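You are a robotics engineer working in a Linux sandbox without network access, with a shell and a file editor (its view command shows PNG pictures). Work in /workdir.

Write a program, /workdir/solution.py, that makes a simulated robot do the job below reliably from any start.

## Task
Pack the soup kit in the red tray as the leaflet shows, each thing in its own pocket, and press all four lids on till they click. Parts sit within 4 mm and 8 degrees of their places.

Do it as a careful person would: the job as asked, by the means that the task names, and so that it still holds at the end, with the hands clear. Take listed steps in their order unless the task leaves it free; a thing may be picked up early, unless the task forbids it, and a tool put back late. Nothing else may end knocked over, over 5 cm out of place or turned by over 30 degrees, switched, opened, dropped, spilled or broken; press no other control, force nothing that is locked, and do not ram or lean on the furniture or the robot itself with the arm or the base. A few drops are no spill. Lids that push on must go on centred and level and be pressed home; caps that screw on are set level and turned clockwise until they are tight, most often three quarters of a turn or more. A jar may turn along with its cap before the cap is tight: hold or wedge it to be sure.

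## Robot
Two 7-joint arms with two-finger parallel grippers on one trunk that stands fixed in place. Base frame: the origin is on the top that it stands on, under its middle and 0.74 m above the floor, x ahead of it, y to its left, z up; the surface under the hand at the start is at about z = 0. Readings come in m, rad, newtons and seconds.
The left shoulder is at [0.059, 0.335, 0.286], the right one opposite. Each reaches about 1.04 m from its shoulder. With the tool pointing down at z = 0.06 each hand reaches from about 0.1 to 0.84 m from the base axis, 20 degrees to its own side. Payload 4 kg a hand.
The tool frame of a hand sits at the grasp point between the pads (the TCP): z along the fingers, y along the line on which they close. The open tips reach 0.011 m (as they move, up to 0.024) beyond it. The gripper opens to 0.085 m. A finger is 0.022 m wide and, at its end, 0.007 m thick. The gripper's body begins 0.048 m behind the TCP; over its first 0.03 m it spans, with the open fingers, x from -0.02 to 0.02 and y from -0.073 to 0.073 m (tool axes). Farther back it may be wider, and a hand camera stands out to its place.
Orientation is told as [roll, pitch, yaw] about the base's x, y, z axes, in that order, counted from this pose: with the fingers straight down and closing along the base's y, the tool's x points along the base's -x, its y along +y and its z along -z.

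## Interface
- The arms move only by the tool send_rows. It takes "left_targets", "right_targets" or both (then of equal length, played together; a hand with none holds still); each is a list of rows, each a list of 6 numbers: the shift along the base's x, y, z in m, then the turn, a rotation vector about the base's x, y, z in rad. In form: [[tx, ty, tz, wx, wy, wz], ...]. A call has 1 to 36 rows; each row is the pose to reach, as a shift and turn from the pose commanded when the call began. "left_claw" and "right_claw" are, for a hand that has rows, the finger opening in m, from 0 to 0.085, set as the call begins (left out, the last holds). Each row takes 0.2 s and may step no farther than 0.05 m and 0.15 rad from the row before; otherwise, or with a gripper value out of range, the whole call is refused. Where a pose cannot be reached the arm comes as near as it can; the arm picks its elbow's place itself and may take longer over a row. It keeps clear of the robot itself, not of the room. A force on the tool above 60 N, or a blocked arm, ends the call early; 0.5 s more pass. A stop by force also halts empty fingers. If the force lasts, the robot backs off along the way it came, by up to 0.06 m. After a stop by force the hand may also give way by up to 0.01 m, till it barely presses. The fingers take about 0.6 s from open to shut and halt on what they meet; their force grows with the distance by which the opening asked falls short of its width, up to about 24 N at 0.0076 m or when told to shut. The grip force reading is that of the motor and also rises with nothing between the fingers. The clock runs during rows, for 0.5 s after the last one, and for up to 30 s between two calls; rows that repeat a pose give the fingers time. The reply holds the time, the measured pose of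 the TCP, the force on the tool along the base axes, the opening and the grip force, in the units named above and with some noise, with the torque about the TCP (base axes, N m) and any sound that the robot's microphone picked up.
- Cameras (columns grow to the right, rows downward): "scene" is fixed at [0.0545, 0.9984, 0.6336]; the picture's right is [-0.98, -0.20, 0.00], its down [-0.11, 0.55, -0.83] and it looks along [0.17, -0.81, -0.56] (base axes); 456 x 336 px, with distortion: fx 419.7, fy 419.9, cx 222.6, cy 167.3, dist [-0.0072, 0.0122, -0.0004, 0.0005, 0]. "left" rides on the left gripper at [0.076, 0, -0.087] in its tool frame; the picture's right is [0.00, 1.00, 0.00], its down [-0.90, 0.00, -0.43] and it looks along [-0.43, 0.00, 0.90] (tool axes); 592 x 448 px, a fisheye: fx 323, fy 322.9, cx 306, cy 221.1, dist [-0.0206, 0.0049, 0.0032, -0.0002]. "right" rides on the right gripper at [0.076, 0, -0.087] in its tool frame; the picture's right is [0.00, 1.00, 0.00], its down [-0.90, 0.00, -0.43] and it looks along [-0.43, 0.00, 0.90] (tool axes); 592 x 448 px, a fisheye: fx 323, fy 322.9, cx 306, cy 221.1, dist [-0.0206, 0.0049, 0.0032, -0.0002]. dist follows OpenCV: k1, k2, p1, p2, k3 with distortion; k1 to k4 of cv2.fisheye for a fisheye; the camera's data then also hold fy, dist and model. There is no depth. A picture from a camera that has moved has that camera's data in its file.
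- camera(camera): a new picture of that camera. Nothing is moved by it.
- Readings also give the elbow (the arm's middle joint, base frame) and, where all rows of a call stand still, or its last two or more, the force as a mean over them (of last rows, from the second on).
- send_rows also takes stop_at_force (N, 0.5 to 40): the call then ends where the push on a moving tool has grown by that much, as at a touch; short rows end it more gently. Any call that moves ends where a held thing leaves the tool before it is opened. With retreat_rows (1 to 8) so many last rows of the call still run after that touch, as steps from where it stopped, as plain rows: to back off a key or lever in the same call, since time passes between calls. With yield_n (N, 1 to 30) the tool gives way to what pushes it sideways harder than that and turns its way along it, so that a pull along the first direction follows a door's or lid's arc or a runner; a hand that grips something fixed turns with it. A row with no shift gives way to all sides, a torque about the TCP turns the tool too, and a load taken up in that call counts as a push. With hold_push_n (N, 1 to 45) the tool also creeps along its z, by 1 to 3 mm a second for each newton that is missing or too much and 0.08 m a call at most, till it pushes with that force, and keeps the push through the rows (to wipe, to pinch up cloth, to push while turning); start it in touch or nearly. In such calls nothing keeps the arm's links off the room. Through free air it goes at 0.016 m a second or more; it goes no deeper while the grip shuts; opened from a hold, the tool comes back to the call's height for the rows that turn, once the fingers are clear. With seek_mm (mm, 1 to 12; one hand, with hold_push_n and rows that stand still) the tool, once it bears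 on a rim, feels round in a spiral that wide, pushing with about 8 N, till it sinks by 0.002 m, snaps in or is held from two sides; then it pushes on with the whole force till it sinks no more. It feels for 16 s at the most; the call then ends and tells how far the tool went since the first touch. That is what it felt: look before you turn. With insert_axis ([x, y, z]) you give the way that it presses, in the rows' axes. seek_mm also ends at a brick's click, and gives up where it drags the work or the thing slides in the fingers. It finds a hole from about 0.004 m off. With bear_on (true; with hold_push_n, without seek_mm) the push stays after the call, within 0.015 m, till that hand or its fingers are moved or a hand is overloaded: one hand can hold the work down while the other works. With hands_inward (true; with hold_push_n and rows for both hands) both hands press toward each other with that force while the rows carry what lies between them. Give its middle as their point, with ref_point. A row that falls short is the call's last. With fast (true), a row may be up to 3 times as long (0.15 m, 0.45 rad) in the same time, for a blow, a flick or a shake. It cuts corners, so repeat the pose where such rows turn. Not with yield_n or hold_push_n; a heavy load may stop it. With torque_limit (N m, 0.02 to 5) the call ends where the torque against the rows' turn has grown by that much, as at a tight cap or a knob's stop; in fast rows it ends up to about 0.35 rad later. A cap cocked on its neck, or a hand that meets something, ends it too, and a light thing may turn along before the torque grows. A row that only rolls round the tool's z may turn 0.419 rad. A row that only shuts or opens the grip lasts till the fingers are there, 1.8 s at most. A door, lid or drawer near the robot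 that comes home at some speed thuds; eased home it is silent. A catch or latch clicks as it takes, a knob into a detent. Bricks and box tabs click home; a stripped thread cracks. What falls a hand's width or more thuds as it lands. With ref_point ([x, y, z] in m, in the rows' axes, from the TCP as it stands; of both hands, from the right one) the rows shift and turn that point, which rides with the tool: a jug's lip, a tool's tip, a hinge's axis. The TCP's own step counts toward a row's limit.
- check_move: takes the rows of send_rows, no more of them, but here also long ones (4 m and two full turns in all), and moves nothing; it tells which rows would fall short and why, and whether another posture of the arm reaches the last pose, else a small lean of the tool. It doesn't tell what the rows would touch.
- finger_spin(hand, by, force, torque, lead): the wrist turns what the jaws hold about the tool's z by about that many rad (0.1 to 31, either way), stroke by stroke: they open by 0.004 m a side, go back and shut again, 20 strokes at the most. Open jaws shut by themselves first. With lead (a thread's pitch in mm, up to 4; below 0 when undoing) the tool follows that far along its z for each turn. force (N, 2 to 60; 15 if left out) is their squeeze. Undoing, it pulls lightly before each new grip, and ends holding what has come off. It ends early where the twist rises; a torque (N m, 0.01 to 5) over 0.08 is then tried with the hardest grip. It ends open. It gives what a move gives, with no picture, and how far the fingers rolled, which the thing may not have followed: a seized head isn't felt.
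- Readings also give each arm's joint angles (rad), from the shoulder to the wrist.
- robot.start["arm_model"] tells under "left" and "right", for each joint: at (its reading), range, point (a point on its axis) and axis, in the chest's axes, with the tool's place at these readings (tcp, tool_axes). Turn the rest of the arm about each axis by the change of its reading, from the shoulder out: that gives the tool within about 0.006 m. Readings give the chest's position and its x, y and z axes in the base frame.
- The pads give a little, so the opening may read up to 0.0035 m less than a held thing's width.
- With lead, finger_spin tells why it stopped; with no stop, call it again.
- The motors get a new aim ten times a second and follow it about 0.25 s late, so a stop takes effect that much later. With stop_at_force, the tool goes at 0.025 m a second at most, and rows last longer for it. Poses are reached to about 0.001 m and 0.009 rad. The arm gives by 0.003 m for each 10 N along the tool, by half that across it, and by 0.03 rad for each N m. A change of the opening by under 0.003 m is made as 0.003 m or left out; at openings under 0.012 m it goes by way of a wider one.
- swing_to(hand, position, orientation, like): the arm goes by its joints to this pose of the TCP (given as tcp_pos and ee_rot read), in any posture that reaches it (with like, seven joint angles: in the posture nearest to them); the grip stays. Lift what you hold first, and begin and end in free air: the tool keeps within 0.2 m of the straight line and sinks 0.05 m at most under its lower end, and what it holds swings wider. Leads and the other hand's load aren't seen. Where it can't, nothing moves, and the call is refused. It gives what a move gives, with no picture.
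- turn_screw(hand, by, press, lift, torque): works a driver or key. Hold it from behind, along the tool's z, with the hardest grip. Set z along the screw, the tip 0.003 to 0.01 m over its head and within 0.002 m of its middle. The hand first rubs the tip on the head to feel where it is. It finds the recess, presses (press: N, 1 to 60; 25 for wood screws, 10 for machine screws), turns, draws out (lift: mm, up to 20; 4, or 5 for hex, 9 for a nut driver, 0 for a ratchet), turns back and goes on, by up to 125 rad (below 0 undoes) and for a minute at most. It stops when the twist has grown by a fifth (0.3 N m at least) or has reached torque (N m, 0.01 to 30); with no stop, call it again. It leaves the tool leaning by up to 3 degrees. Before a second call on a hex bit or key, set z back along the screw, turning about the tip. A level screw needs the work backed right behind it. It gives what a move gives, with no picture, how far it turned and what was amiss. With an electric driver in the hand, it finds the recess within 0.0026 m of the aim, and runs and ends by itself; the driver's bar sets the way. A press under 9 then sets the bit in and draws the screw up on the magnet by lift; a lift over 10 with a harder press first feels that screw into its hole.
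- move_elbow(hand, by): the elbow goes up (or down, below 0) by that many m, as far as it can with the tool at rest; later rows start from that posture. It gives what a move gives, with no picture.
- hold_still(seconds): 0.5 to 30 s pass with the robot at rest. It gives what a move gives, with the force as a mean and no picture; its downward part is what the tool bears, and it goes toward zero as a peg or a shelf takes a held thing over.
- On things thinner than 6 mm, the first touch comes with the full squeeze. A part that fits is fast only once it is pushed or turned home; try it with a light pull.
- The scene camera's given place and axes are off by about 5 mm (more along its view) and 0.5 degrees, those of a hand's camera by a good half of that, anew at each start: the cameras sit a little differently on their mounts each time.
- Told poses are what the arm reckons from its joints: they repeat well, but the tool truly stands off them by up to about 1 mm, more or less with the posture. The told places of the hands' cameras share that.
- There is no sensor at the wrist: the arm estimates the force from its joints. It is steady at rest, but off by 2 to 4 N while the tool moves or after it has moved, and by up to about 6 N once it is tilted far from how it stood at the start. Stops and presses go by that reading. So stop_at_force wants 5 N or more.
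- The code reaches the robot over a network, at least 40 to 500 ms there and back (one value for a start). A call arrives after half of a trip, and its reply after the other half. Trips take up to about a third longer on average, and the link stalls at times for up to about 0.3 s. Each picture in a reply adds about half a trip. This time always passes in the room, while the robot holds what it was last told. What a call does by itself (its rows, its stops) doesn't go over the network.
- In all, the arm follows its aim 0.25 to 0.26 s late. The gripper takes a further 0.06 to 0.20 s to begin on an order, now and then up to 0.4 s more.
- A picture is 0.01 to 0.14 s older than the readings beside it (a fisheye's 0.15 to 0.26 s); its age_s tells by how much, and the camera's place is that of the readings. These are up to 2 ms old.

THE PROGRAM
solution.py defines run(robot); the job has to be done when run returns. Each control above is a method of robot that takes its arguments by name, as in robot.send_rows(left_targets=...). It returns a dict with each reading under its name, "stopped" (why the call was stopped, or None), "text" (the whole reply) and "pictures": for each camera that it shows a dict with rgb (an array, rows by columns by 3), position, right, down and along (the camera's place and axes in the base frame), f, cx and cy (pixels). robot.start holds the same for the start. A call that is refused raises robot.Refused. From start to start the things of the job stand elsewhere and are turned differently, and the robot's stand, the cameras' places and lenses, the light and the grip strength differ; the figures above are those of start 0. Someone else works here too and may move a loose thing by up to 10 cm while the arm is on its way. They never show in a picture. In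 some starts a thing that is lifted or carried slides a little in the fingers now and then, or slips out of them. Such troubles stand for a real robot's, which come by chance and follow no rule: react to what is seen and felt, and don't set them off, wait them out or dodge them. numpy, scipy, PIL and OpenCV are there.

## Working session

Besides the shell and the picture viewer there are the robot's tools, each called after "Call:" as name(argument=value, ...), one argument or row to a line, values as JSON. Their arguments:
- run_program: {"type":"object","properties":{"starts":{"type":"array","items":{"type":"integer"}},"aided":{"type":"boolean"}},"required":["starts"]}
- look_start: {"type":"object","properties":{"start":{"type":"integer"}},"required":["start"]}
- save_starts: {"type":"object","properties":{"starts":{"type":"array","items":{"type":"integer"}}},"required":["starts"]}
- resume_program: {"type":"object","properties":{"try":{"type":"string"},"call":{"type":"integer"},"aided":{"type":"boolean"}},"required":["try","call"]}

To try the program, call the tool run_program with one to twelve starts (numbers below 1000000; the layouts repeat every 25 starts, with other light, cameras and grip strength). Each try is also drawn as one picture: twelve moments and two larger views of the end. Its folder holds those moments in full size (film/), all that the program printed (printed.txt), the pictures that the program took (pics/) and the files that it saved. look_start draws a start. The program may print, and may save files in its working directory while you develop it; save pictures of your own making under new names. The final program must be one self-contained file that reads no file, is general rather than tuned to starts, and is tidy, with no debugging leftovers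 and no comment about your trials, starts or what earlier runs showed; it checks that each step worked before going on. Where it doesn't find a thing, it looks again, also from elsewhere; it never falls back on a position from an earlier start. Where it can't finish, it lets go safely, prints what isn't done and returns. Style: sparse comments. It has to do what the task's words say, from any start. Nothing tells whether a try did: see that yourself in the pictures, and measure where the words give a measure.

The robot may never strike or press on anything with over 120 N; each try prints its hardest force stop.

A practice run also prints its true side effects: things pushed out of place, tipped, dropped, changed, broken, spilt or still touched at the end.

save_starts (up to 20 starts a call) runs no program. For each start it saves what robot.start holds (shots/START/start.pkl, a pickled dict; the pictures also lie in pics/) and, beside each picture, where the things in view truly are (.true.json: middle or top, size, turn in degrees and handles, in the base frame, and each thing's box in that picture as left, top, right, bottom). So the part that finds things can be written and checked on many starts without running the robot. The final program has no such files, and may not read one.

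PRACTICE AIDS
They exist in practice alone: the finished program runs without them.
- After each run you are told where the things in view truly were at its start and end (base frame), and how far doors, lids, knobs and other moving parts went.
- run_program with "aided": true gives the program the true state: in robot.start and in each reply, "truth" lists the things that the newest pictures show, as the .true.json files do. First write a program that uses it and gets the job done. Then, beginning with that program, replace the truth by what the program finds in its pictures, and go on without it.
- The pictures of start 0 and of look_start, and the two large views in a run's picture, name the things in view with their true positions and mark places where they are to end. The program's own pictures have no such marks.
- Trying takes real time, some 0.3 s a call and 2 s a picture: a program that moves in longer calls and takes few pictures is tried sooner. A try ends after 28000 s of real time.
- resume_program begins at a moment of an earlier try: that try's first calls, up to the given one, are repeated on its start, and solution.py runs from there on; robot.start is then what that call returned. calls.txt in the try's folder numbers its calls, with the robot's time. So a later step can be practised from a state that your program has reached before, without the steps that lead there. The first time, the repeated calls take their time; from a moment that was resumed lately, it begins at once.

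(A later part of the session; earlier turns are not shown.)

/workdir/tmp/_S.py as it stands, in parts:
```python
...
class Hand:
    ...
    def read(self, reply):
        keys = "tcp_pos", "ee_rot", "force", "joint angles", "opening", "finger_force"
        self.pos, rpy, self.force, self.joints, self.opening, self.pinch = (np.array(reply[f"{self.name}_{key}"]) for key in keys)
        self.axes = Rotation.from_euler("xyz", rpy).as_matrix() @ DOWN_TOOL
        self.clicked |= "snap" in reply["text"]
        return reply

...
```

Call:
run_program(
  starts=[203,208,211,215,219,222],
)

```text
start 203: the program ran to its end; ended at 1866 s after 1050 calls; force stops 0; side effects: none; picture: runs/059_start203/film.png
truly, at the start (base frame, m): black soup ball middle [0.205, 0.211, 0.023], turned -104.0 degrees; black soup ball middle [0.142, 0.425, 0.013], turned 98.0 degrees; black soup ball middle [0.23, 0.482, 0.023], turned -78.0 degrees; white fish ball middle [0.311, 0.334, 0.023], turned -89.0 degrees; white fish ball middle [0.312, 0.407, 0.023], turned -78.0 degrees; white fish ball middle [0.147, 0.494, 0.013], turned -128.0 degrees; fried tofu piece middle [0.453, 0.38, 0.022], turned -21.0 degrees; fried tofu piece middle [0.39, 0.505, 0.022], turned 31.0 degrees; dumpling middle [0.495, 0.32, 0.024], turned -2.0 degrees; dumpling middle [0.443, 0.553, 0.014], turned -179.0 degrees; small lime middle [0.317, 0.556, 0.013], turned -11.0 degrees; braised quail egg middle [0.471, 0.458, 0.022], turned 139.0 degrees; white seasoning pot middle [0.147, 0.225, 0.013], turned 152.0 degrees; yellow seasoning pot middle [0.194, -0.07, 0.023], turned -138.0 degrees; blue seasoning pot middle [0.141, 0.293, 0.013], turned -98.0 degrees; pot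 lid middle [0.2, 0.002, 0.015], turned 19.0 degrees
truly, at the end (base frame, m): black soup ball middle [0.366, 0.258, 0.026], turned -164.0 degrees; black soup ball middle [0.368, 0.174, 0.026], turned 10.0 degrees; black soup ball middle [0.367, 0.216, 0.026], turned -127.0 degrees; white fish ball middle [0.325, 0.257, 0.026], turned -134.0 degrees; white fish ball middle [0.324, 0.215, 0.026], turned -123.0 degrees; white fish ball middle [0.325, 0.173, 0.026], turned -66.0 degrees; fried tofu piece middle [0.328, 0.089, 0.025], turned -90.0 degrees; fried tofu piece middle [0.328, 0.131, 0.025], turned 1.0 degrees; dumpling middle [0.373, 0.09, 0.027], turned -136.0 degrees; dumpling middle [0.373, 0.13, 0.027], turned -60.0 degrees; small lime middle [0.415, 0.087, 0.026], turned 124.0 degrees; braised quail egg middle [0.45, 0.087, 0.025], turned -144.0 degrees; white seasoning pot middle [0.433, 0.247, 0.026], turned 107.0 degrees; yellow seasoning pot middle [0.433, 0.19, 0.026], turned -136.0 degrees; blue seasoning pot middle [0.433, 0.132, 0.026], turned -99.0 degrees; pot lid middle [0.433, 0.247, 0.037], turned -115.0 degrees
185 Trouble: the blue pot was missed
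1050 The kit is packed and all four lids have clicked.
calls 1050 t 1866.1 cpu 187

start 208: the program ran to its end; ended at 1864 s after 1036 calls; force stops 0; side effects: none; picture: runs/059_start208/film.png
truly, at the start (base frame, m): black soup ball middle [0.272, 0.235, 0.023], turned -153.0 degrees; black soup ball middle [0.229, 0.307, 0.023], turned -93.0 degrees; black soup ball middle [0.229, 0.382, 0.023], turned -78.0 degrees; white fish ball middle [0.138, 0.358, 0.013], turned 172.0 degrees; white fish ball middle [0.131, 0.259, 0.013], turned 133.0 degrees; white fish ball middle [0.31, 0.379, 0.023], turned -83.0 degrees; fried tofu piece middle [0.391, 0.231, 0.022], turned -115.0 degrees; fried tofu piece middle [0.412, 0.331, 0.022], turned -49.0 degrees; dumpling middle [0.472, 0.23, 0.024], turned -91.0 degrees; dumpling middle [0.537, 0.304, 0.015], turned 87.0 degrees; small lime middle [0.35, 0.299, 0.023], turned -62.0 degrees; braised quail egg middle [0.461, 0.353, 0.022], turned 76.0 degrees; white seasoning pot middle [0.221, 0.101, 0.023], turned -127.0 degrees; yellow seasoning pot middle [0.202, -0.009, 0.023], turned -33.0 degrees; blue seasoning pot middle [0.147, 0.166, 0.013], turned 68.0 degrees; pot lid middle [0.184, -0.1, 0.012], turned 139.0 degrees
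truly, at the end (base frame, m): black soup ball middle [0.366, 0.157, 0.026], turned 145.0 degrees; black soup ball middle [0.365, 0.114, 0.026], turned -2.0 degrees; black soup ball middle [0.367, 0.074, 0.026], turned -63.0 degrees; white fish ball middle [0.323, 0.072, 0.026], turned 145.0 degrees; white fish ball middle [0.325, 0.158, 0.026], turned 101.0 degrees; white fish ball middle [0.323, 0.115, 0.026], turned 159.0 degrees; fried tofu piece middle [0.326, -0.012, 0.025], turned 180.0 degrees; fried tofu piece middle [0.327, 0.031, 0.025], turned -89.0 degrees; dumpling middle [0.371, -0.012, 0.027], turned -76.0 degrees; dumpling middle [0.371, 0.031, 0.027], turned -60.0 degrees; small lime middle [0.414, -0.013, 0.026], turned -3.0 degrees; braised quail egg middle [0.449, -0.013, 0.025], turned 162.0 degrees; white seasoning pot middle [0.432, 0.147, 0.026], turned -155.0 degrees; yellow seasoning pot middle [0.431, 0.089, 0.026], turned -4.0 degrees; blue seasoning pot middle [0.431, 0.031, 0.026], turned 22.0 degrees; pot lid middle [0.432, 0.147, 0.037], turned 178.0 degrees
1036 The kit is packed and all four lids have clicked.
calls 1036 t 1864.1 cpu 154

start 211: the program ran to its end; ended at 3059 s after 1581 calls; force stops 0; side effects: none; picture: runs/059_start211/film.png
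truly, at the start (base frame, m): black soup ball middle [0.197, 0.509, 0.023], turned -155.0 degrees; black soup ball middle [0.139, 0.307, 0.013], turned -89.0 degrees; black soup ball middle [0.151, 0.254, 0.013], turned -75.0 degrees; white fish ball middle [0.311, 0.334, 0.023], turned -89.0 degrees; white fish ball middle [0.312, 0.407, 0.023], turned -78.0 degrees; white fish ball middle [0.31, 0.479, 0.023], turned -83.0 degrees; fried tofu piece middle [0.361, 0.378, 0.022], turned -68.0 degrees; fried tofu piece middle [0.418, 0.39, 0.022], turned -169.0 degrees; dumpling middle [0.473, 0.33, 0.024], turned -91.0 degrees; dumpling middle [0.478, 0.556, 0.015], turned -7.0 degrees; small lime middle [0.377, 0.443, 0.023], turned -136.0 degrees; braised quail egg middle [0.499, 0.438, 0.022], turned 150.0 degrees; white seasoning pot middle [0.216, 0.287, 0.023], turned -108.0 degrees; yellow seasoning pot middle [0.166, 0.146, 0.013], turned 166.0 degrees; blue seasoning pot middle [0.138, 0.421, 0.013], turned 81.0 degrees; pot lid middle [0.206, 0.008, 0.015], turned 43.0 degrees
truly, at the end (base frame, m): black soup ball middle [0.37, 0.172, 0.026], turned -142.0 degrees; black soup ball middle [0.37, 0.214, 0.026], turned -60.0 degrees; black soup ball middle [0.371, 0.256, 0.026], turned -45.0 degrees; white fish ball middle [0.328, 0.257, 0.026], turned -133.0 degrees; white fish ball middle [0.328, 0.215, 0.026], turned -123.0 degrees; white fish ball middle [0.329, 0.171, 0.026], turned -54.0 degrees; fried tofu piece middle [0.332, 0.088, 0.025], turned -90.0 degrees; fried tofu piece middle [0.332, 0.13, 0.025], turned -180.0 degrees; dumpling middle [0.377, 0.088, 0.027], turned -76.0 degrees; dumpling middle [0.377, 0.13, 0.027], turned 0.0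 degrees; small lime middle [0.42, 0.087, 0.026], turned -152.0 degrees; braised quail egg middle [0.454, 0.086, 0.025], turned -135.0 degrees; white seasoning pot middle [0.436, 0.247, 0.026], turned -78.0 degrees; yellow seasoning pot middle [0.437, 0.187, 0.026], turned -164.0 degrees; blue seasoning pot middle [0.437, 0.131, 0.026], turned 78.0 degrees; pot lid middle [0.437, 0.187, 0.037], turned -16.0 degrees
495 Trouble: the pot lid does not go on
734 Trouble: the pot lid does not go on
882 Trouble: the pot lid was missed
1581 The kit is packed and all four lids have clicked.
calls 1581 t 3058.5 cpu 253

start 215: the program ran to its end; ended at 1788 s after 945 calls; force stops 0; side effects: none; picture: runs/059_start215/film.png
truly, at the start (base frame, m): black soup ball middle [0.265, 0.288, 0.023], turned 166.0 degrees; black soup ball middle [0.132, 0.245, 0.013], turned -91.0 degrees; black soup ball middle [0.229, 0.432, 0.023], turned -78.0 degrees; white fish ball middle [0.157, 0.416, 0.013], turned -71.0 degrees; white fish ball middle [0.312, 0.358, 0.023], turned -78.0 degrees; white fish ball middle [0.31, 0.429, 0.023], turned -83.0 degrees; fried tofu piece middle [0.372, 0.3, 0.022], turned -6.0 degrees; fried tofu piece middle [0.407, 0.364, 0.022], turned -33.0 degrees; dumpling middle [0.472, 0.28, 0.024], turned -91.0 degrees; dumpling middle [0.515, 0.501, 0.014], turned 171.0 degrees; small lime middle [0.361, 0.431, 0.023], turned -152.0 degrees; braised quail egg middle [0.436, 0.501, 0.011], turned -45.0 degrees; white seasoning pot middle [0.154, 0.362, 0.013], turned -96.0 degrees; yellow seasoning pot middle [0.162, 0.108, 0.013], turned 52.0 degrees; blue seasoning pot middle [0.245, 0.217, 0.023], turned 39.0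 degrees; pot lid middle [0.258, 0.089, 0.015], turned 179.0 degrees
truly, at the end (base frame, m): black soup ball middle [0.369, 0.208, 0.026], turned 106.0 degrees; black soup ball middle [0.366, 0.166, 0.026], turned -88.0 degrees; black soup ball middle [0.368, 0.122, 0.026], turned -33.0 degrees; white fish ball middle [0.325, 0.124, 0.026], turned -66.0 degrees; white fish ball middle [0.325, 0.206, 0.026], turned 0.0 degrees; white fish ball middle [0.325, 0.167, 0.026], turned -157.0 degrees; fried tofu piece middle [0.327, 0.04, 0.025], turned -90.0 degrees; fried tofu piece middle [0.327, 0.08, 0.025], turned 0.0 degrees; dumpling middle [0.371, 0.039, 0.027], turned -75.0 degrees; dumpling middle [0.372, 0.081, 0.027], turned -134.0 degrees; small lime middle [0.414, 0.037, 0.026], turned 177.0 degrees; braised quail egg middle [0.449, 0.04, 0.024], turned 50.0 degrees; white seasoning pot middle [0.433, 0.197, 0.026], turned -115.0 degrees; yellow seasoning pot middle [0.432, 0.138, 0.026], turned 79.0 degrees; blue seasoning pot middle [0.432, 0.081, 0.026], turned 52.0 degrees; pot lid middle [0.433, 0.197, 0.037], turned 58.0 degrees
945 The kit is packed and all four lids have clicked.
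calls 945 t 1787.7 cpu 119

start 219: the program ran to its end; ended at 2341 s after 1128 calls; force stops 0; side effects: none; picture: runs/059_start219/film.png
truly, at the start (base frame, m): black soup ball middle [0.134, 0.27, 0.013], turned 131.0 degrees; black soup ball middle [0.229, 0.307, 0.023], turned -93.0 degrees; black soup ball middle [0.23, 0.382, 0.023], turned -78.0 degrees; white fish ball middle [0.311, 0.234, 0.023], turned -89.0 degrees; white fish ball middle [0.148, 0.086, 0.013], turned -60.0 degrees; white fish ball middle [0.158, 0.363, 0.013], turned 118.0 degrees; fried tofu piece middle [0.405, 0.223, 0.022], turned -105.0 degrees; fried tofu piece middle [0.444, 0.308, 0.022], turned 64.0 degrees; dumpling middle [0.473, 0.23, 0.024], turned -91.0 degrees; dumpling middle [0.462, 0.455, 0.014], turned 13.0 degrees; small lime middle [0.362, 0.393, 0.023], turned -93.0 degrees; braised quail egg middle [0.495, 0.291, 0.022], turned 139.0 degrees; white seasoning pot middle [0.255, 0.081, 0.023], turned 7.0 degrees; yellow seasoning pot middle [0.149, -0.064, 0.013], turned -18.0 degrees; blue seasoning pot middle [0.164, 0.174, 0.013], turned 92.0 degrees; pot lid middle [0.178, 0.023, 0.011], turned 0.0 degrees
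truly, at the end (base frame, m): black soup ball middle [0.363, 0.119, 0.026], turned 115.0 degrees; black soup ball middle [0.361, 0.161, 0.026], turned -34.0 degrees; black soup ball middle [0.362, 0.077, 0.026], turned -63.0 degrees; white fish ball middle [0.319, 0.161, 0.026], turned -133.0 degrees; white fish ball middle [0.318, 0.118, 0.026], turned -45.0 degrees; white fish ball middle [0.319, 0.077, 0.026], turned 117.0 degrees; fried tofu piece middle [0.322, -0.007, 0.025], turned -91.0 degrees; fried tofu piece middle [0.322, 0.035, 0.025], turned 89.0 degrees; dumpling middle [0.365, -0.007, 0.027], turned -75.0 degrees; dumpling middle [0.367, 0.035, 0.027], turned -150.0 degrees; small lime middle [0.41, -0.009, 0.026], turned -106.0 degrees; braised quail egg middle [0.443, -0.008, 0.025], turned 103.0 degrees; white seasoning pot middle [0.428, 0.152, 0.026], turned -37.0 degrees; yellow seasoning pot middle [0.428, 0.092, 0.026], turned -48.0 degrees; blue seasoning pot middle [0.427, 0.035, 0.026], turned 127.0 degrees; pot lid middle [0.428, 0.152, 0.037], turned 45.0 degrees
96 Trouble: the white pot has moved
463 Trouble: the pot lid is not where it was in the fingers
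1128 The kit is packed and all four lids have clicked.
calls 1128 t 2341.2 cpu 280

start 222: the program ran to its end; ended at 1552 s after 889 calls; force stops 0; side effects: none; picture: runs/059_start222/film.png
truly, at the start (base frame, m): black soup ball middle [0.296, 0.247, 0.023], turned 165.0 degrees; black soup ball middle [0.229, 0.307, 0.023], turned -93.0 degrees; black soup ball middle [0.229, 0.382, 0.023], turned -78.0 degrees; white fish ball middle [0.136, 0.1, 0.013], turned 92.0 degrees; white fish ball middle [0.312, 0.308, 0.023], turned -78.0 degrees; white fish ball middle [0.31, 0.379, 0.023], turned -83.0 degrees; fried tofu piece middle [0.38, 0.25, 0.022], turned -115.0 degrees; fried tofu piece middle [0.474, 0.357, 0.022], turned 175.0 degrees; dumpling middle [0.454, 0.27, 0.024], turned -116.0 degrees; dumpling middle [0.479, 0.455, 0.014], turned 171.0 degrees; small lime middle [0.178, 0.429, 0.013], turned 71.0 degrees; braised quail egg middle [0.529, 0.313, 0.011], turned -131.0 degrees; white seasoning pot middle [0.165, 0.262, 0.013], turned -133.0 degrees; yellow seasoning pot middle [0.198, 0.053, 0.023], turned -15.0 degrees; blue seasoning pot middle [0.173, 0.172, 0.013], turned 99.0 degrees; pot lid middle [0.145, -0.054, 0.005], turned -149.0 degrees
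truly, at the end (base frame, m): black soup ball middle [0.364, 0.153, 0.026], turned 105.0 degrees; black soup ball middle [0.365, 0.112, 0.026], turned 178.0 degrees; black soup ball middle [0.364, 0.072, 0.026], turned -62.0 degrees; white fish ball middle [0.322, 0.112, 0.026], turned 109.0 degrees; white fish ball middle [0.322, 0.153, 0.026], turned -124.0 degrees; white fish ball middle [0.322, 0.07, 0.026], turned -127.0 degrees; fried tofu piece middle [0.325, -0.014, 0.025], turned -180.0 degrees; fried tofu piece middle [0.325, 0.029, 0.025], turned 180.0 degrees; dumpling middle [0.371, -0.014, 0.027], turned -102.0 degrees; dumpling middle [0.37, 0.029, 0.027], turned -120.0 degrees; small lime middle [0.413, -0.015, 0.026], turned 14.0 degrees; braised quail egg middle [0.448, -0.016, 0.024], turned -130.0 degrees; white seasoning pot middle [0.431, 0.144, 0.026], turned 167.0 degrees; yellow seasoning pot middle [0.431, 0.087, 0.026], turned -15.0 degrees; blue seasoning pot middle [0.429, 0.028, 0.026], turned 70.0 degrees; pot lid middle [0.431, 0.087, 0.037], turned -163.0 degrees
889 The kit is packed and all four lids have clicked.
calls 889 t 1552.0 cpu 111
```

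```bash
cd /workdir; grep -E "PRINT|STOPPED|HEARD|SLIDE|ROUTE|DROP|found|turn_over" runs/059_start211/log.txt | cut -c1-260 | head -60
```

```text
  87  169.7     found 19 of 19 trli(419,-82,31)0.59 li(378,443,23)0.77 eg(500,438,21)0.76 blba(153,253,13)0.74 yepo(167,145,13)0.71 to(419,391,22)0.69 to(362,378,22)0.68 du(473,329,24)0.67 blba(141,306,13)0.66 whpo(217,287,21)t4 0.66 blba(198,509,23)0.63 blpo(
 313  592.1    HEARD snap
 477  854.7    turn_over
 495  923.9  PRINT Trouble: the pot lid does not go on
 567 1079.7     found 15 of 15 trli(419,-83,31)0.60 li(378,443,23)0.77 eg(500,439,21)0.76 blba(153,253,13)0.75 blba(141,306,13)0.68 to(362,378,22)0.67 to(420,391,22)0.66 du(473,330,24)0.66 blba(198,509,23)0.65 du(479,556,14)t88 0.67 whba(312,479,23)0.83 whba(3
 719 1355.0    turn_over
 734 1415.5  PRINT Trouble: the pot lid does not go on
 806 1570.3     found 15 of 15 trli(420,-82,31)0.58 li(378,443,23)0.78 eg(500,439,21)0.77 blba(153,253,13)0.73 to(419,390,22)0.68 blba(141,306,13)0.67 to(362,377,22)0.66 du(474,329,24)0.65 blba(199,509,23)0.63 du(479,556,14)t88 0.67 whba(312,334,23)0.82 whba(3
 866 1705.9    HEARD snap
 882 1738.3  PRINT Trouble: the pot lid was missed
 949 1881.6     found 14 of 14 trli(420,-82,31)0.61 li(378,443,23)0.78 eg(500,439,21)0.77 blba(153,253,13)0.74 to(362,378,22)0.70 du(473,330,24)0.67 to(419,391,22)0.67 blba(198,509,23)0.65 blba(141,306,13)0.61 du(479,556,14)t88 0.66 whba(312,479,23)0.83 whba(3
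 992 1985.4    HEARD snap
1576 3047.7    HEARD snap
1581 3058.5  PRINT The kit is packed and all four lids have clicked.
```

View /workdir/runs/059_start211/film.png

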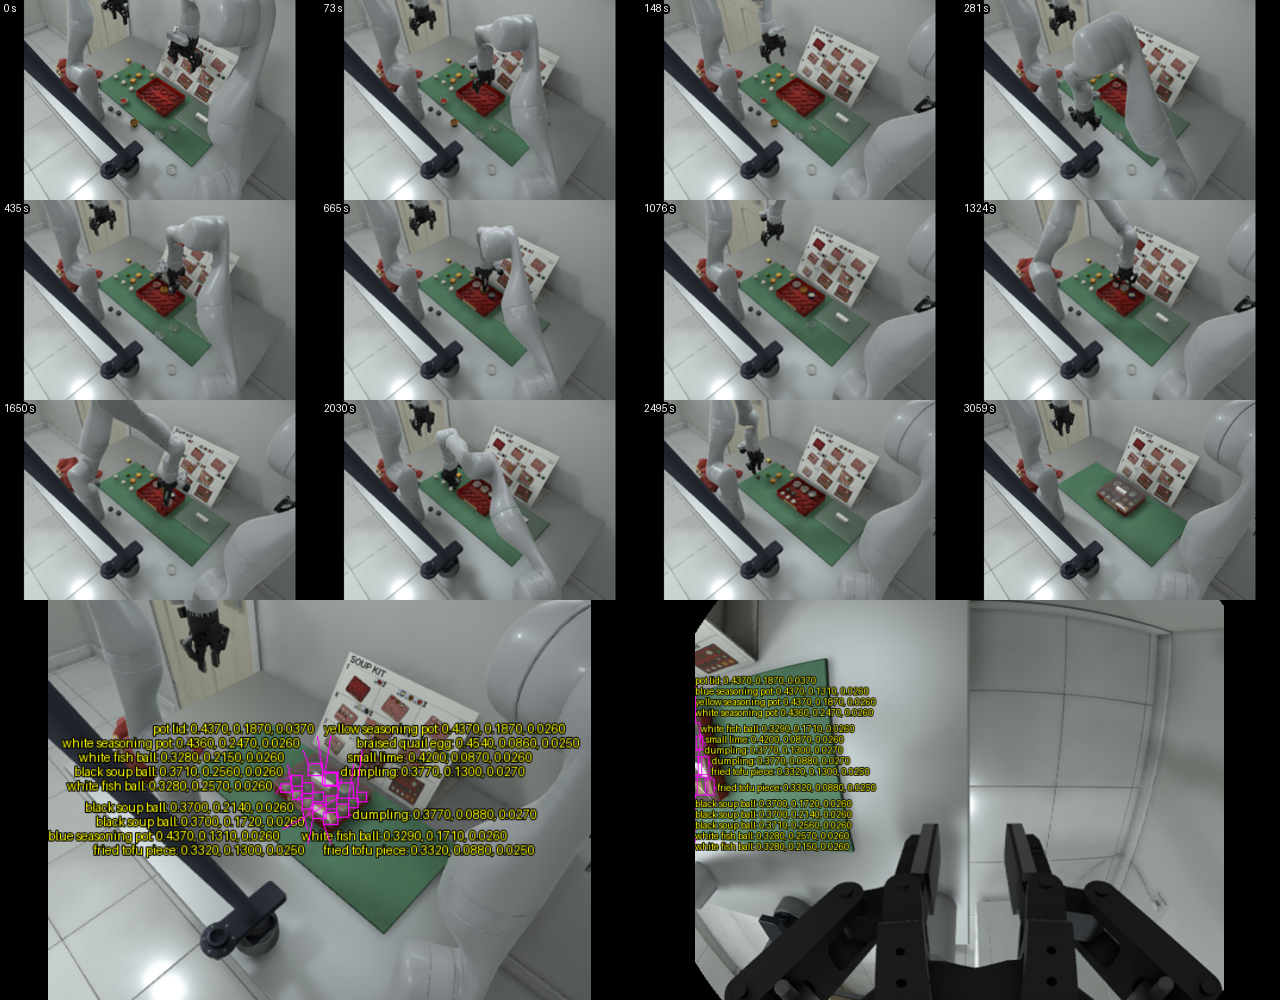

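```bash
cd /workdir; awk '$1>=313 && $1<=480' runs/059_start211/log.txt | cut -c1-210 | grep -vE "settle" | head -90
```

```text
 313  592.1    HEARD snap
 313  592.1    let_go
 314  594.8     grip 50.0 -> at [428.3 245.2  56. ] ax(yaw -135 slant 0) F [-1.5 -0.4 -0.5] open 50.5/0.1N 
 315  596.9  transfer 4
 315  596.9   plan [<right off [ 0.   0.  19.4] pitch 0>, [[207.7   7.4  33.9], ax(yaw -135 slant 0)], True] 
 315  596.9   use right
 316  599.1   grip 58.0 -> at [426.3 242.3  69.7] ax(yaw -135 slant 1) F [-0.7 -0.6 -0.7] open 58.3/0.0N 
 328  619.9   locate <pot lid [207.6   7.6  14.5] tilt 0 yaw 0 s0.66> 
 328  619.9   plan [<right off [ 0.   0.  19.4] pitch 0>, [[207.6   7.6  33.9], ax(yaw 0 slant 0)], True] 
 328  619.9   pick <pot lid [207.6   7.6  14.5] tilt 0 yaw 0 s0.66> <right off [ 0.   0.  19.4] pitch 0> [207.6   7.6  33.9] ax(yaw 0 slant 0)
 329  622.8    grip 58.0 -> at [225.1   7.3 103.4] ax(yaw 0 slant 17) F [-1.  -0.5 -0.3] open 58.3/0.1N 
 339  633.5    fit in pick <pot lid [206.3   7.5  14.5] tilt 0 yaw 0 s0.66> moved [-1.3 -0.1  0. ] colour 0.00 
 340  640.5    lower True to [207.6   7.6  33.9] at [207.3   7.   33.8] ax(yaw -0 slant 0) F [-0.3 -0.8 -1.1] open 58.3/0.1N 
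 341  642.6    grip 0.0 -> at [208.    7.4  34.1] ax(yaw 0 slant 0) F [-0.7 -1.  -1. ] open 45.2/34.8N 
 342  644.9   press_on 4
 347  657.1    fit in check_hold <pot lid [375.4 241.6  97.4] tilt 0 yaw 135 s0.66> moved [ 0.   0.  -3.4] colour 0.00 
 347  657.1    fit in aim <yellow pot [430.9 189.   26. ] tilt 0 yaw 90 s0.89> moved [1.4 0.7 0. ] colour 0.06 
 348  659.5    bring [[430.6 189.3  56.6], ax(yaw 135 slant 0)] 
 349  662.5    lower True to [430.6 189.3  66.6] at [430.5 189.6  66.4] ax(yaw 135 slant 0) F [-0.4 -0.8 -1. ] open 45.2/33.8N 
 352  667.1    lower False to [430.6 189.3  59.6] at [430.9 190.3  62.3] ax(yaw 135 slant 0) F [-2.3 -1.   5. ] open 45.2/33.7N 
 356  673.4    lower False to [431.6 188.3  59.6] at [431.7 188.8  62.2] ax(yaw 135 slant 0) F [-1.1 -1.6  3.7] open 45.2/34.1N 
 364  684.3    lower False to [429.6 190.3  59.6] at [429.8 190.5  62.2] ax(yaw 135 slant 0) F [-1.5 -2.3  3.2] open 45.2/33.9N 
 369  690.0    fit in check_hold <pot lid [377.1 242.3  99.6] tilt 0 yaw 135 s0.65> moved [ 0.  0. -1.] colour 0.00 
 369  690.0    fit in aim <yellow pot [430.5 189.1  26. ] tilt 0 yaw 90 s0.90> moved [-0.3  0.1  0. ] colour 0.08 
 371  693.4    bring [[430.3 189.4  56.6], ax(yaw 135 slant 0)] 
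 372  696.1    lower True to [430.3 189.4  69.3] at [430.3 189.1  68.7] ax(yaw 135 slant 0) F [-1.  -1.5  1.2] open 45.2/34.2N 
 376  702.5    lower False to [430.3 189.4  59.6] at [430.5 189.9  62.2] ax(yaw 135 slant 0) F [-1.1 -1.3  3.1] open 45.2/33.5N 
 381  709.9    lower False to [428.9 189.   59.6] at [429.6 190.   62.3] ax(yaw 135 slant 0) F [-1.7 -2.4  4.2] open 45.2/33.9N 
 389  721.0    lower False to [431.6 189.7  59.6] at [432.2 190.   62.3] ax(yaw 135 slant 0) F [-1.3 -2.1  4.2] open 45.2/34.0N 
 394  726.5    fit in check_hold <pot lid [376.9 242.1  97. ] tilt 0 yaw 135 s0.64> moved [ 0.   0.  -2.8] colour 0.00 
 394  726.5    fit in aim <yellow pot [431.  190.2  26. ] tilt 0 yaw 90 s0.90> moved [0.5 1.1 0. ] colour 0.08 
 395  728.9    bring [[430.8 190.5  56.6], ax(yaw 135 slant 0)] 
 396  731.6    lower True to [430.8 190.5  69.3] at [430.7 190.1  69.2] ax(yaw 135 slant 0) F [-0.1  0.3  0. ] open 45.2/33.6N 
 399  737.0    lower False to [430.8 190.5  59.6] at [431.  191.1  62.2] ax(yaw 135 slant 0) F [-2.5 -1.2  5. ] open 45.2/34.0N 
 405  745.6    lower False to [431.1 191.9  59.6] at [432.  192.1  62.4] ax(yaw 135 slant 0) F [-2.1 -1.4  4.4] open 45.2/33.7N 
 410  753.0    lower False to [430.4 189.2  59.6] at [430.4 189.3  62.3] ax(yaw 135 slant 0) F [-1.8 -0.4  2.8] open 45.2/33.5N 
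 414  757.4    fit in check_hold <pot lid [377.2 244.2  97.4] tilt 0 yaw 135 s0.65> moved [ 0.   0.  -2.2] colour 0.00 
 414  757.4    fit in aim <yellow pot [431.1 189.8  26. ] tilt 0 yaw 90 s0.89> moved [ 0.1 -0.4  0. ] colour 0.08 
 416  760.9    bring [[430.9 190.1  56.6], ax(yaw 135 slant 0)] 
 417  763.6    lower True to [430.9 190.1  69.4] at [431.6 190.3  69.2] ax(yaw 135 slant 0) F [-1.1 -2.3  0. ] open 45.2/33.8N 
 423  772.4    lower False to [430.9 190.1  59.6] at [430.5 190.7  62. ] ax(yaw 135 slant 0) F [-1.  -0.7  5. ] open 45.2/33.5N 
 428  779.9    lower False to [432.4 188.6  59.6] at [432.6 188.9  62.5] ax(yaw 135 slant 0) F [-0.9 -0.6  5.3] open 45.2/33.8N 
 432  786.6    lower False to [429.4 191.6  59.6] at [430.3 192.   62.5] ax(yaw 135 slant 0) F [-1.1 -1.2  3. ] open 45.2/34.3N 
 437  792.1    fit in check_hold <pot lid [377.8 243.1  98.5] tilt 0 yaw 135 s0.63> moved [ 0.   0.  -1.5] colour 0.00 
 437  792.1    fit in aim <yellow pot [430.7 189.5  26. ] tilt 0 yaw 90 s0.89> moved [-0.5 -0.4  0. ] colour 0.09 
 438  794.5    bring [[430.4 189.7  56.6], ax(yaw 135 slant 0)] 
 439  797.2    lower True to [430.4 189.7  69.5] at [429.9 190.3  69.2] ax(yaw 135 slant 0) F [-2.4 -1.6  0. ] open 45.2/33.7N 
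 444  804.7    lower False to [430.4 189.7  59.6] at [430.4 190.7  61.9] ax(yaw 135 slant 0) F [-2.8 -1.2  2.2] open 45.2/34.3N 
 452  815.6    lower False to [428.4 189.2  59.6] at [429.2 189.8  62.2] ax(yaw 135 slant 1) F [-0.4 -0.3  4.1] open 45.2/34.2N 
 455  820.8    lower False to [432.4 190.3  59.6] at [432.4 190.2  62.5] ax(yaw 135 slant 0) F [-0.6 -1.1  3.6] open 45.2/33.9N 
 460  826.3    fit in check_hold <pot lid [377. 242.  98.] tilt 0 yaw 135 s0.67> moved [ 0.   0.  -1.8] colour 0.00 
 460  826.3    fit in aim <yellow pot [430.  189.4  26. ] tilt 0 yaw 90 s0.89> moved [-0.7 -0.   0. ] colour 0.06 
 461  828.7    bring [[429.7 189.7  56.6], ax(yaw 135 slant 0)] 
 462  831.6    lower True to [429.7 189.7  69.5] at [430.2 191.1  70.8] ax(yaw 135 slant 0) F [-0.3 -1.2 -0.2] open 45.2/32.9N 
 468  840.4    lower False to [429.7 189.7  59.6] at [430.2 190.3  62.1] ax(yaw 135 slant 0) F [-1.4 -2.   3.6] open 45.2/33.8N 
 473  847.8    lower False to [430.2 191.7  59.6] at [430.4 191.6  62.1] ax(yaw 135 slant 0) F [-2.3 -0.7  4.3] open 45.2/33.7N 
 476  853.2    lower False to [429.1 187.7  59.6] at [429.1 188.3  62.4] ax(yaw 135 slant 0) F [-1.7 -1.2  2.8] open 45.2/34.1N 
 477  854.7    turn_over
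 478  856.9     grip 58.0 -> at [330.1 539.8 299.9] ax(yaw -90 slant 6) F [-0.3  0.4 -1.2] open 58.3/0.1N 
```

```bash
cd /workdir; awk '$1>=806 && $1<=885' runs/059_start211/log.txt | cut -c1-210 | grep -vE "settle" | head -60; echo; awk '$1>=165 && $1<=186' runs/059_start203/log.txt | cut -c1-210
```

```text
 806 1570.3     found 15 of 15 trli(420,-82,31)0.58 li(378,443,23)0.78 eg(500,439,21)0.77 blba(153,253,13)0.73 to(419,390,22)0.68 blba(141,306,13)0.67 to(362,377,22)0.66 du(474,329,24)0.65 blba(199,509,23)0.63 
 806 1570.3  transfer 4
 806 1570.3   plan [<left off [-3.   0.  19.4] pitch 0>, [[288.1  14.2  33.9], ax(yaw -30 slant 0)], True] 
 806 1570.3   use left
 807 1602.8   grip 58.0 -> at [334.8 339.2 216.9] ax(yaw -90 slant 14) F [ 0.   1.1 -0.4] open 58.3/0.0N 
 813 1619.0   locate <pot lid [290.5  10.6  14.5] tilt 0 yaw 0 s0.66> 
 813 1619.0   plan [<left off [ 0.   0.  19.4] pitch 0>, [[290.5  10.6  33.9], ax(yaw -30 slant 0)], True] 
 813 1619.0   pick <pot lid [290.5  10.6  14.5] tilt 0 yaw 0 s0.66> <left off [ 0.   0.  19.4] pitch 0> [290.5  10.6  33.9] ax(yaw -30 slant 0)
 814 1621.7    grip 58.0 -> at [357.  -25.6  97.5] ax(yaw -30 slant 0) F [-0.1  1.1  0.9] open 58.3/0.0N 
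 824 1632.5    fit in pick <pot lid [290.5  11.3  14.5] tilt 0 yaw 0 s0.71> moved [0.1 0.7 0. ] colour 0.00 
 826 1640.4    lower True to [290.5  10.6  33.9] at [291.1  10.   34.3] ax(yaw -30 slant 0) F [-1.1  0.5  0.4] open 58.3/0.0N 
 827 1642.3    grip 0.0 -> at [291.   10.1  34.1] ax(yaw -30 slant 0) F [-1.1  0.4  0.4] open 45.5/33.7N 
 828 1644.7   press_on 4
 833 1658.1    fit in check_hold <pot lid [380.5 134.9  98.6] tilt 0 yaw -135 s0.71> moved [ 0.   0.  -1.3] colour 0.00 
 833 1658.1    fit in aim <yellow pot [435.2 188.   26. ] tilt 0 yaw 90 s0.89> moved [ 1.8 -0.3  0. ] colour 0.12 
 841 1668.7    bring [[434.7 187.5  56.6], ax(yaw -135 slant 0)] 
 842 1671.6    lower True to [434.7 187.5  66.6] at [435.1 187.3  66.6] ax(yaw -135 slant 0) F [-1.3  1.6  1.1] open 45.5/33.6N 
 850 1682.1    lower False to [434.7 187.5  59.6] at [434.5 187.3  62.1] ax(yaw -135 slant 0) F [-0.7  0.6  4.2] open 45.5/33.5N 
 859 1694.7    lower False to [435.6 188.5  59.6] at [435.5 188.5  61.8] ax(yaw -135 slant 0) F [-2.5  1.3  5.4] open 45.5/34.1N 
 863 1701.5    lower True to [433.7 186.5  59.6] at [434.1 185.9  59.3] ax(yaw -135 slant 0) F [-0.5  1.7 -2.3] open 45.5/33.4N 
 866 1705.9    HEARD snap
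 866 1705.9    let_go
 867 1708.7     grip 50.0 -> at [434.2 186.3  56.3] ax(yaw -135 slant 0) F [-0.2 -0.9 -1.6] open 50.5/0.0N 
 868 1710.8  transfer 5
 868 1710.8   plan [<left off [ 3.   0.  19.4] pitch 0>, [[ 121.  -147.5   23.9], ax(yaw -135 slant 0)], True] 
 868 1710.8   use left
 869 1712.8   grip 58.0 -> at [433.2 186.9  75. ] ax(yaw -135 slant 0) F [-1.8  1.1  0.1] open 58.3/0.0N 
 873 1719.2   locate <pot lid [ 123.  -145.7    4.5] tilt 0 yaw 0 s0.39> 
 873 1719.2   plan [<left off [ 3.   0.  19.4] pitch 0>, [[ 120.4 -147.2   23.9], ax(yaw -150 slant 0)], True] 
 873 1719.2   pick <pot lid [ 123.  -145.7    4.5] tilt 0 yaw 0 s0.39> <left off [ 3.   0.  19.4] pitch 0> [ 120.4 -147.2   23.9] ax(yaw -150 slant 0)
 874 1722.1    grip 58.0 -> at [  57.1 -183.6   87.2] ax(yaw -150 slant 0) F [-0.7  2.1 -0.8] open 58.3/0.0N 
 879 1726.8    fit in pick <pot lid [ 122.6 -145.6    4.5] tilt 0 yaw 0 s0.57> moved [-0.4  0.   0. ] colour 0.00 
 881 1735.9    lower True to [ 120.4 -147.2   23.9] at [ 120.5 -147.2   24.9] ax(yaw -150 slant 0) F [0.1 2.  0.4] open 58.3/0.1N 
 882 1738.3    grip 0.0 -> at [ 120.5 -147.3   25.1] ax(yaw -150 slant 0) F [0.2 2.  0.4] open 0.0/27.0N 
 882 1738.3  PRINT Trouble: the pot lid was missed
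 882 1738.3  recover
 883 1740.2   grip 5.0 -> at [ 120.5 -147.3   25.1] ax(yaw -150 slant 0) F [0.1 2.  0.3] open 6.1/0.0N 
 884 1742.8  survey [ 4.6 28.5  0. ]

 166  315.1     track_tray 382.8 172.1 0.08 
 166  315.1     fit in check_pocket <yellow pot [431.3 187.9  26. ] tilt 0 yaw 90 s0.88> moved [ 0.6 -0.3  0. ] colour 0.08 
 166  315.1     fit in check_pocket <yellow pot [431.6 188.3  26.6] tilt 4 yaw 90 s0.89> moved [0.3 0.4 0.6] colour 0.09 
 166  315.1  transfer 2
 166  315.1   plan [<right off [ 0.  0. 20.] pitch 24>, [[148.3 289.2  31.3], ax(yaw 150 slant 24)], False] 
 166  315.1   use right
 169  323.6   grip 53.0 -> at [ 399.7 -399.5  300. ] ax(yaw 180 slant 0) F [ 0.1  0.5 -0.6] open 53.2/0.0N 
 174  333.9   locate <blue pot [141.9 293.2  13. ] tilt 0 yaw 0 s0.77> 
 174  333.9   plan [<right off [ 0.  0. 20.] pitch 24>, [[149.  289.2  31.3], ax(yaw 150 slant 24)], False] 
 174  333.9   pick <blue pot [141.9 293.2  13. ] tilt 0 yaw 0 s0.77> <right off [ 0.  0. 20.] pitch 24> [149.  289.2  31.3] ax(yaw 150 slant 24)
 175  336.5    grip 53.0 -> at [205.3 292.9  84.8] ax(yaw -0 slant 17) F [ 0.9 -0.8 -0.1] open 53.2/0.0N 
 180  348.9    settle err [-0.1  0.2 -0.2] 
 182  349.7    fit in pick <blue pot [141.2 293.2  13. ] tilt 0 yaw 0 s0.76> moved [-0.8  0.   0. ] colour 0.17 
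 184  357.0    lower True to [149.  289.2  31.3] at [148.7 289.2  31.9] ax(yaw 150 slant 24) F [-1.1 -1.6  0.1] open 53.2/0.1N 
 184  357.0    settle err [-0.3  0.   0.6] 
 185  358.8    grip 35.0 -> at [148.7 289.2  31.9] ax(yaw 150 slant 24) F [-1.1 -1.6  0.1] open 35.2/0.1N 
 185  358.8  PRINT Trouble: the blue pot was missed
 185  358.8  recover
 186  360.5   grip 40.2 -> at [148.7 289.2  31.9] ax(yaw 150 slant 24) F [-1.  -1.5  0.1] open 40.4/0.2N 
```

```bash
cd /workdir; cat > tmp/lidstat.py <<'E'
import re,glob,numpy as np
num=r'-?\d+\.?\d*'
def v(s): return np.array([float(x) for x in re.findall(num,s)])
rows=[]
for f in sorted(glob.glob('/workdir/runs/0[45]*/log.txt')):
    L=open(f).read().splitlines()
    st=None;pk=None;loc=None
    for l in L:
        if 'fit in pick <pot lid' in l: pk=v(re.search(r'moved \[(.*?)\]',l).group(1))
        if re.search(r' pick <pot lid',l) and 'fit in' not in l: pyaw=v(re.search(r'ax\(yaw (.*?)\)',l).group(1))[0]
        if re.search(r'press_on [345]',l): st=dict(f=f.split('/')[-2],z=[],n=0,pk=pk,pyaw=pyaw)
        if st is None: continue
        if 'fit in check_hold' in l: st['z'].append(v(re.search(r'moved \[(.*?)\]',l).group(1))[2])
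        if ' bring ' in l:
            m=re.search(r'bring \[\[(.*?)\], ax\(yaw (\S+)',l)
            if m: st['pos']=v(m.group(1)); st['yaw']=float(m.group(2))
        if ' lower ' in l and 'pos' in st:
            m=re.search(r'to \[(.*?)\] at \[(.*?)\]',l); to,at=v(m.group(1)),v(m.group(2))
            if abs(to[2]-st['pos'][2]-3)<0.2: st['n']+=1; st['at']=at
        if 'PRINT' in l: 
            print(st['f'],'FAIL',st['n'],np.round(st['z'],1),l[-50:]); st=None; continue
        if 'grip 50.0' in l and 'at' in st:
            at=v(re.search(r'at \[(.*?)\]',l).group(1))
            a=np.radians(st['yaw']); x=-np.array([np.cos(a),np.sin(a)]); y=np.array([-np.sin(a),np.cos(a)])
            d=(at-st['pos'])[:2]; d2=(st['at']-st['pos'])[:2]
            a=np.radians(st['pyaw']); px=-np.array([np.cos(a),np.sin(a)])
            rows.append((st['n'],np.mean(st['z']),d@x,d@y,d2@x,d2@y,st['pk'][:2]@px))
            print(st['f'],st['n'],'z %.1f'%np.mean(st['z']),'final %.1f %.1f'%(d@x,d@y),'probe %.1f %.1f'%(d2@x,d2@y),'pickfit %.1f'%rows[-1][-1]); st=None
R=np.array(rows); print(len(R),np.bincount(R[:,0].astype(int))); np.set_printoptions(precision=2,suppress=True)
print(R.mean(0),R.std(0)); print(np.corrcoef(R.T))
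E
python3 tmp/lidstat.py | tail -90
```

```text
049_start122 1 z 0.9 final 1.6 0.4 probe -0.1 -0.1 pickfit -0.1
049_start123 3 z -0.5 final 0.2 -0.1 probe -1.7 -0.3 pickfit 1.1
049_start123 1 z -1.2 final 0.1 0.6 probe -0.2 0.2 pickfit 0.4
049_start123 1 z 0.0 final 1.0 0.3 probe -0.4 -0.2 pickfit 1.1
049_start124 1 z 0.3 final 0.3 0.6 probe -0.1 -0.2 pickfit 1.1
049_start124 1 z -2.2 final -0.1 -1.1 probe -0.1 0.0 pickfit 0.4
049_start124 3 z -2.9 final -1.6 -0.9 probe -1.7 -0.9 pickfit 1.7
051_start114 1 z -2.0 final 1.3 -0.8 probe 0.2 -0.1 pickfit 1.4
052_start127 FAIL 0 []  632 1359.3  PRINT Trouble: dropped on purpose
052_start127 FAIL 18 [-0.7 -0.9 -0.2 -0.7 -0.5 -0.2]  1808.8  PRINT Trouble: the pot lid does not go on
052_start127 4 z -1.8 final -0.4 -0.6 probe -0.3 0.8 pickfit 1.1
052_start127 FAIL 0 [] 1051 2129.6  PRINT Trouble: dropped on purpose
052_start127 1 z -0.6 final 0.1 0.8 probe -0.2 -0.2 pickfit 1.7
052_start127 FAIL 0 [] 1209 2443.3  PRINT Trouble: dropped on purpose
052_start127 1 z -1.7 final -1.1 0.4 probe 0.6 0.6 pickfit 1.9
052_start129 FAIL 0 []  747 1733.5  PRINT Trouble: dropped on purpose
052_start129 1 z 2.0 final 1.5 -0.2 probe 0.4 -0.1 pickfit -0.3
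052_start129 FAIL 0 []  872 2010.5  PRINT Trouble: dropped on purpose
052_start129 3 z -1.8 final -1.6 0.3 probe -1.2 -0.2 pickfit 0.9
052_start131 FAIL 0 []  559 1129.7  PRINT Trouble: dropped on purpose
052_start131 2 z 1.4 final 2.8 -0.5 probe 1.6 0.0 pickfit 0.6
052_start131 FAIL 0 []  828 1653.7  PRINT Trouble: dropped on purpose
052_start131 1 z -2.2 final 0.3 0.1 probe 0.1 -0.1 pickfit 0.7
052_start131 FAIL 0 []  978 1935.3  PRINT Trouble: dropped on purpose
052_start141 FAIL 0 []  521 1105.2  PRINT Trouble: dropped on purpose
052_start141 FAIL 18 [-0.1 -0.6 -0.5  0.1 -0.2  0. ]  1582.7  PRINT Trouble: the pot lid does not go on
052_start141 1 z -0.3 final 0.1 0.4 probe 0.0 0.0 pickfit 0.6
052_start141 FAIL 0 []  915 1824.3  PRINT Trouble: dropped on purpose
052_start141 5 z -2.2 final -0.9 -0.5 probe -0.7 1.4 pickfit 1.0
052_start141 FAIL 0 [] 1115 2190.8  PRINT Trouble: dropped on purpose
052_start141 1 z -0.4 final -0.0 1.0 probe -0.1 -0.2 pickfit 0.9
054_start131 1 z -2.2 final 1.3 -0.2 probe 0.2 0.2 pickfit 1.2
057_start151 FAIL 0 []  716 1648.6  PRINT Trouble: drop
057_start151 3 z -1.7 final 0.1 -0.2 probe -0.7 -0.6 pickfit 1.6
057_start151 FAIL 0 []  889 2023.6  PRINT Trouble: drop
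057_start151 1 z -1.2 final -0.4 -1.6 probe -0.1 0.6 pickfit 0.4
057_start151 FAIL 0 [] 1050 2379.9  PRINT Trouble: drop
057_start151 1 z 0.6 final 0.6 -1.0 probe -0.1 0.0 pickfit -0.1
057_start153 FAIL 0 []  468  956.8  PRINT Trouble: drop
057_start153 4 z -2.0 final 0.9 0.4 probe -0.8 -0.1 pickfit 1.1
057_start153 FAIL 0 [-3.3]  643 1283.5  PRINT Trouble: drop
057_start153 6 z 1.2 final 1.3 0.1 probe 0.7 -1.4 pickfit 0.7
057_start153 FAIL 0 []  835 1644.1  PRINT Trouble: drop
057_start153 FAIL 18 [2.7 1.2 1.6 1.7 1.2 1.7]  2133.9  PRINT Trouble: the pot lid does not go on
057_start153 1 z 0.0 final -1.1 0.2 probe 0.1 0.1 pickfit 0.5
057_start157 FAIL 0 []  407  973.1  PRINT Trouble: drop
057_start157 8 z -1.5 final 0.7 -1.7 probe -1.3 -1.0 pickfit 1.0
057_start157 FAIL 0 []  600 1375.9  PRINT Trouble: drop
057_start157 1 z -0.8 final -0.4 -1.3 probe -0.4 0.1 pickfit 1.3
057_start157 FAIL 0 []  747 1727.7  PRINT Trouble: drop
057_start157 FAIL 18 [1.2 1.2 1.6 1.1 1.2 1.3]  2296.9  PRINT Trouble: the pot lid does not go on
057_start157 FAIL 3 [-3.8 -5.4] PRINT Trouble: the pot lid has slid in the fingers
057_start157 1 z 1.4 final 0.7 0.5 probe -0.4 -0.5 pickfit -0.3
057_start163 FAIL 0 []  429  873.5  PRINT Trouble: drop
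057_start163 1 z 0.6 final -0.3 -0.7 probe 0.0 0.0 pickfit 0.2
057_start163 FAIL 0 []  570 1170.2  PRINT Trouble: drop
057_start163 FAIL 18 [-0.2  0.1 -0.   0.6 -0.1  0.1]  1635.2  PRINT Trouble: the pot lid does not go on
057_start163 1 z -2.6 final -0.6 -0.5 probe 0.1 0.1 pickfit 0.6
057_start163 FAIL 0 []  966 1956.5  PRINT Trouble: drop
057_start163 1 z -2.1 final -0.2 -0.5 probe -0.4 -0.7 pickfit 0.2
059_start203 3 z -1.4 final -0.5 -0.4 probe -1.6 -0.7 pickfit 0.7
059_start203 1 z -0.2 final 1.6 -0.6 probe 0.2 0.8 pickfit 0.4
059_start203 2 z -0.1 final 0.2 0.2 probe 1.8 0.1 pickfit 0.5
059_start208 1 z 1.3 final 0.0 -0.6 probe 0.1 -0.5 pickfit -1.2
059_start208 1 z -2.4 final -0.3 0.2 probe -0.0 0.9 pickfit 1.8
059_start208 1 z 0.0 final 1.2 0.2 probe 0.0 0.4 pickfit -0.3
059_start211 7 z -1.2 final 0.8 -0.1 probe -0.3 -0.0 pickfit 1.1
059_start211 FAIL 18 [-3.4 -1.  -2.8 -2.2 -1.5 -1.8]   923.9  PRINT Trouble: the pot lid does not go on
059_start211 FAIL 18 [ 0.6 -1.  -0.4  0.4  1.   0.2]  1415.5  PRINT Trouble: the pot lid does not go on
059_start211 3 z -1.3 final -1.2 0.5 probe -1.6 0.7 pickfit 0.3
059_start211 2 z 1.8 final 2.1 -0.4 probe 0.8 0.3 pickfit 0.5
059_start215 1 z -2.0 final 1.4 -0.4 probe -0.7 -0.6 pickfit 0.8
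059_start215 1 z -2.0 final -0.4 -1.1 probe -0.3 -0.1 pickfit 1.6
059_start215 1 z 0.2 final -0.1 0.4 probe -0.6 0.1 pickfit 0.8
059_start219 1 z -1.5 final 1.8 -0.3 probe -0.7 -0.0 pickfit 1.3
059_start219 1 z -3.1 final 1.1 -0.1 probe -0.3 0.1 pickfit 1.8
059_start219 FAIL 3 [-1.5  0.3] le: the pot lid is not where it was in the fingers
059_start219 1 z 0.0 final 0.3 0.8 probe -0.1 -0.7 pickfit 0.5
059_start222 1 z -1.6 final 0.4 0.3 probe -0.6 -0.1 pickfit 0.6
059_start222 1 z -2.5 final 0.1 1.1 probe 0.1 0.1 pickfit 0.5
059_start222 1 z 0.5 final 0.6 -0.7 probe -0.3 0.1 pickfit -0.2
118 [ 0 86 13  9  3  2  1  1  3]
[ 1.68 -0.58  0.43 -0.05 -0.03 -0.01  0.65] [1.49 1.28 0.91 0.7  0.72 0.42 0.6 ]
[[ 1.   -0.14  0.03 -0.23 -0.24 -0.31  0.2 ]
 [-0.14  1.    0.45  0.11  0.35 -0.07 -0.52]
 [ 0.03  0.45  1.    0.02  0.38 -0.08 -0.26]
 [-0.23  0.11  0.02  1.    0.14  0.03 -0.16]
 [-0.24  0.35  0.38  0.14  1.    0.2  -0.3 ]
 [-0.31 -0.07 -0.08  0.03  0.2   1.    0.03]
 [ 0.2  -0.52 -0.26 -0.16 -0.3   0.03  1.  ]]
```

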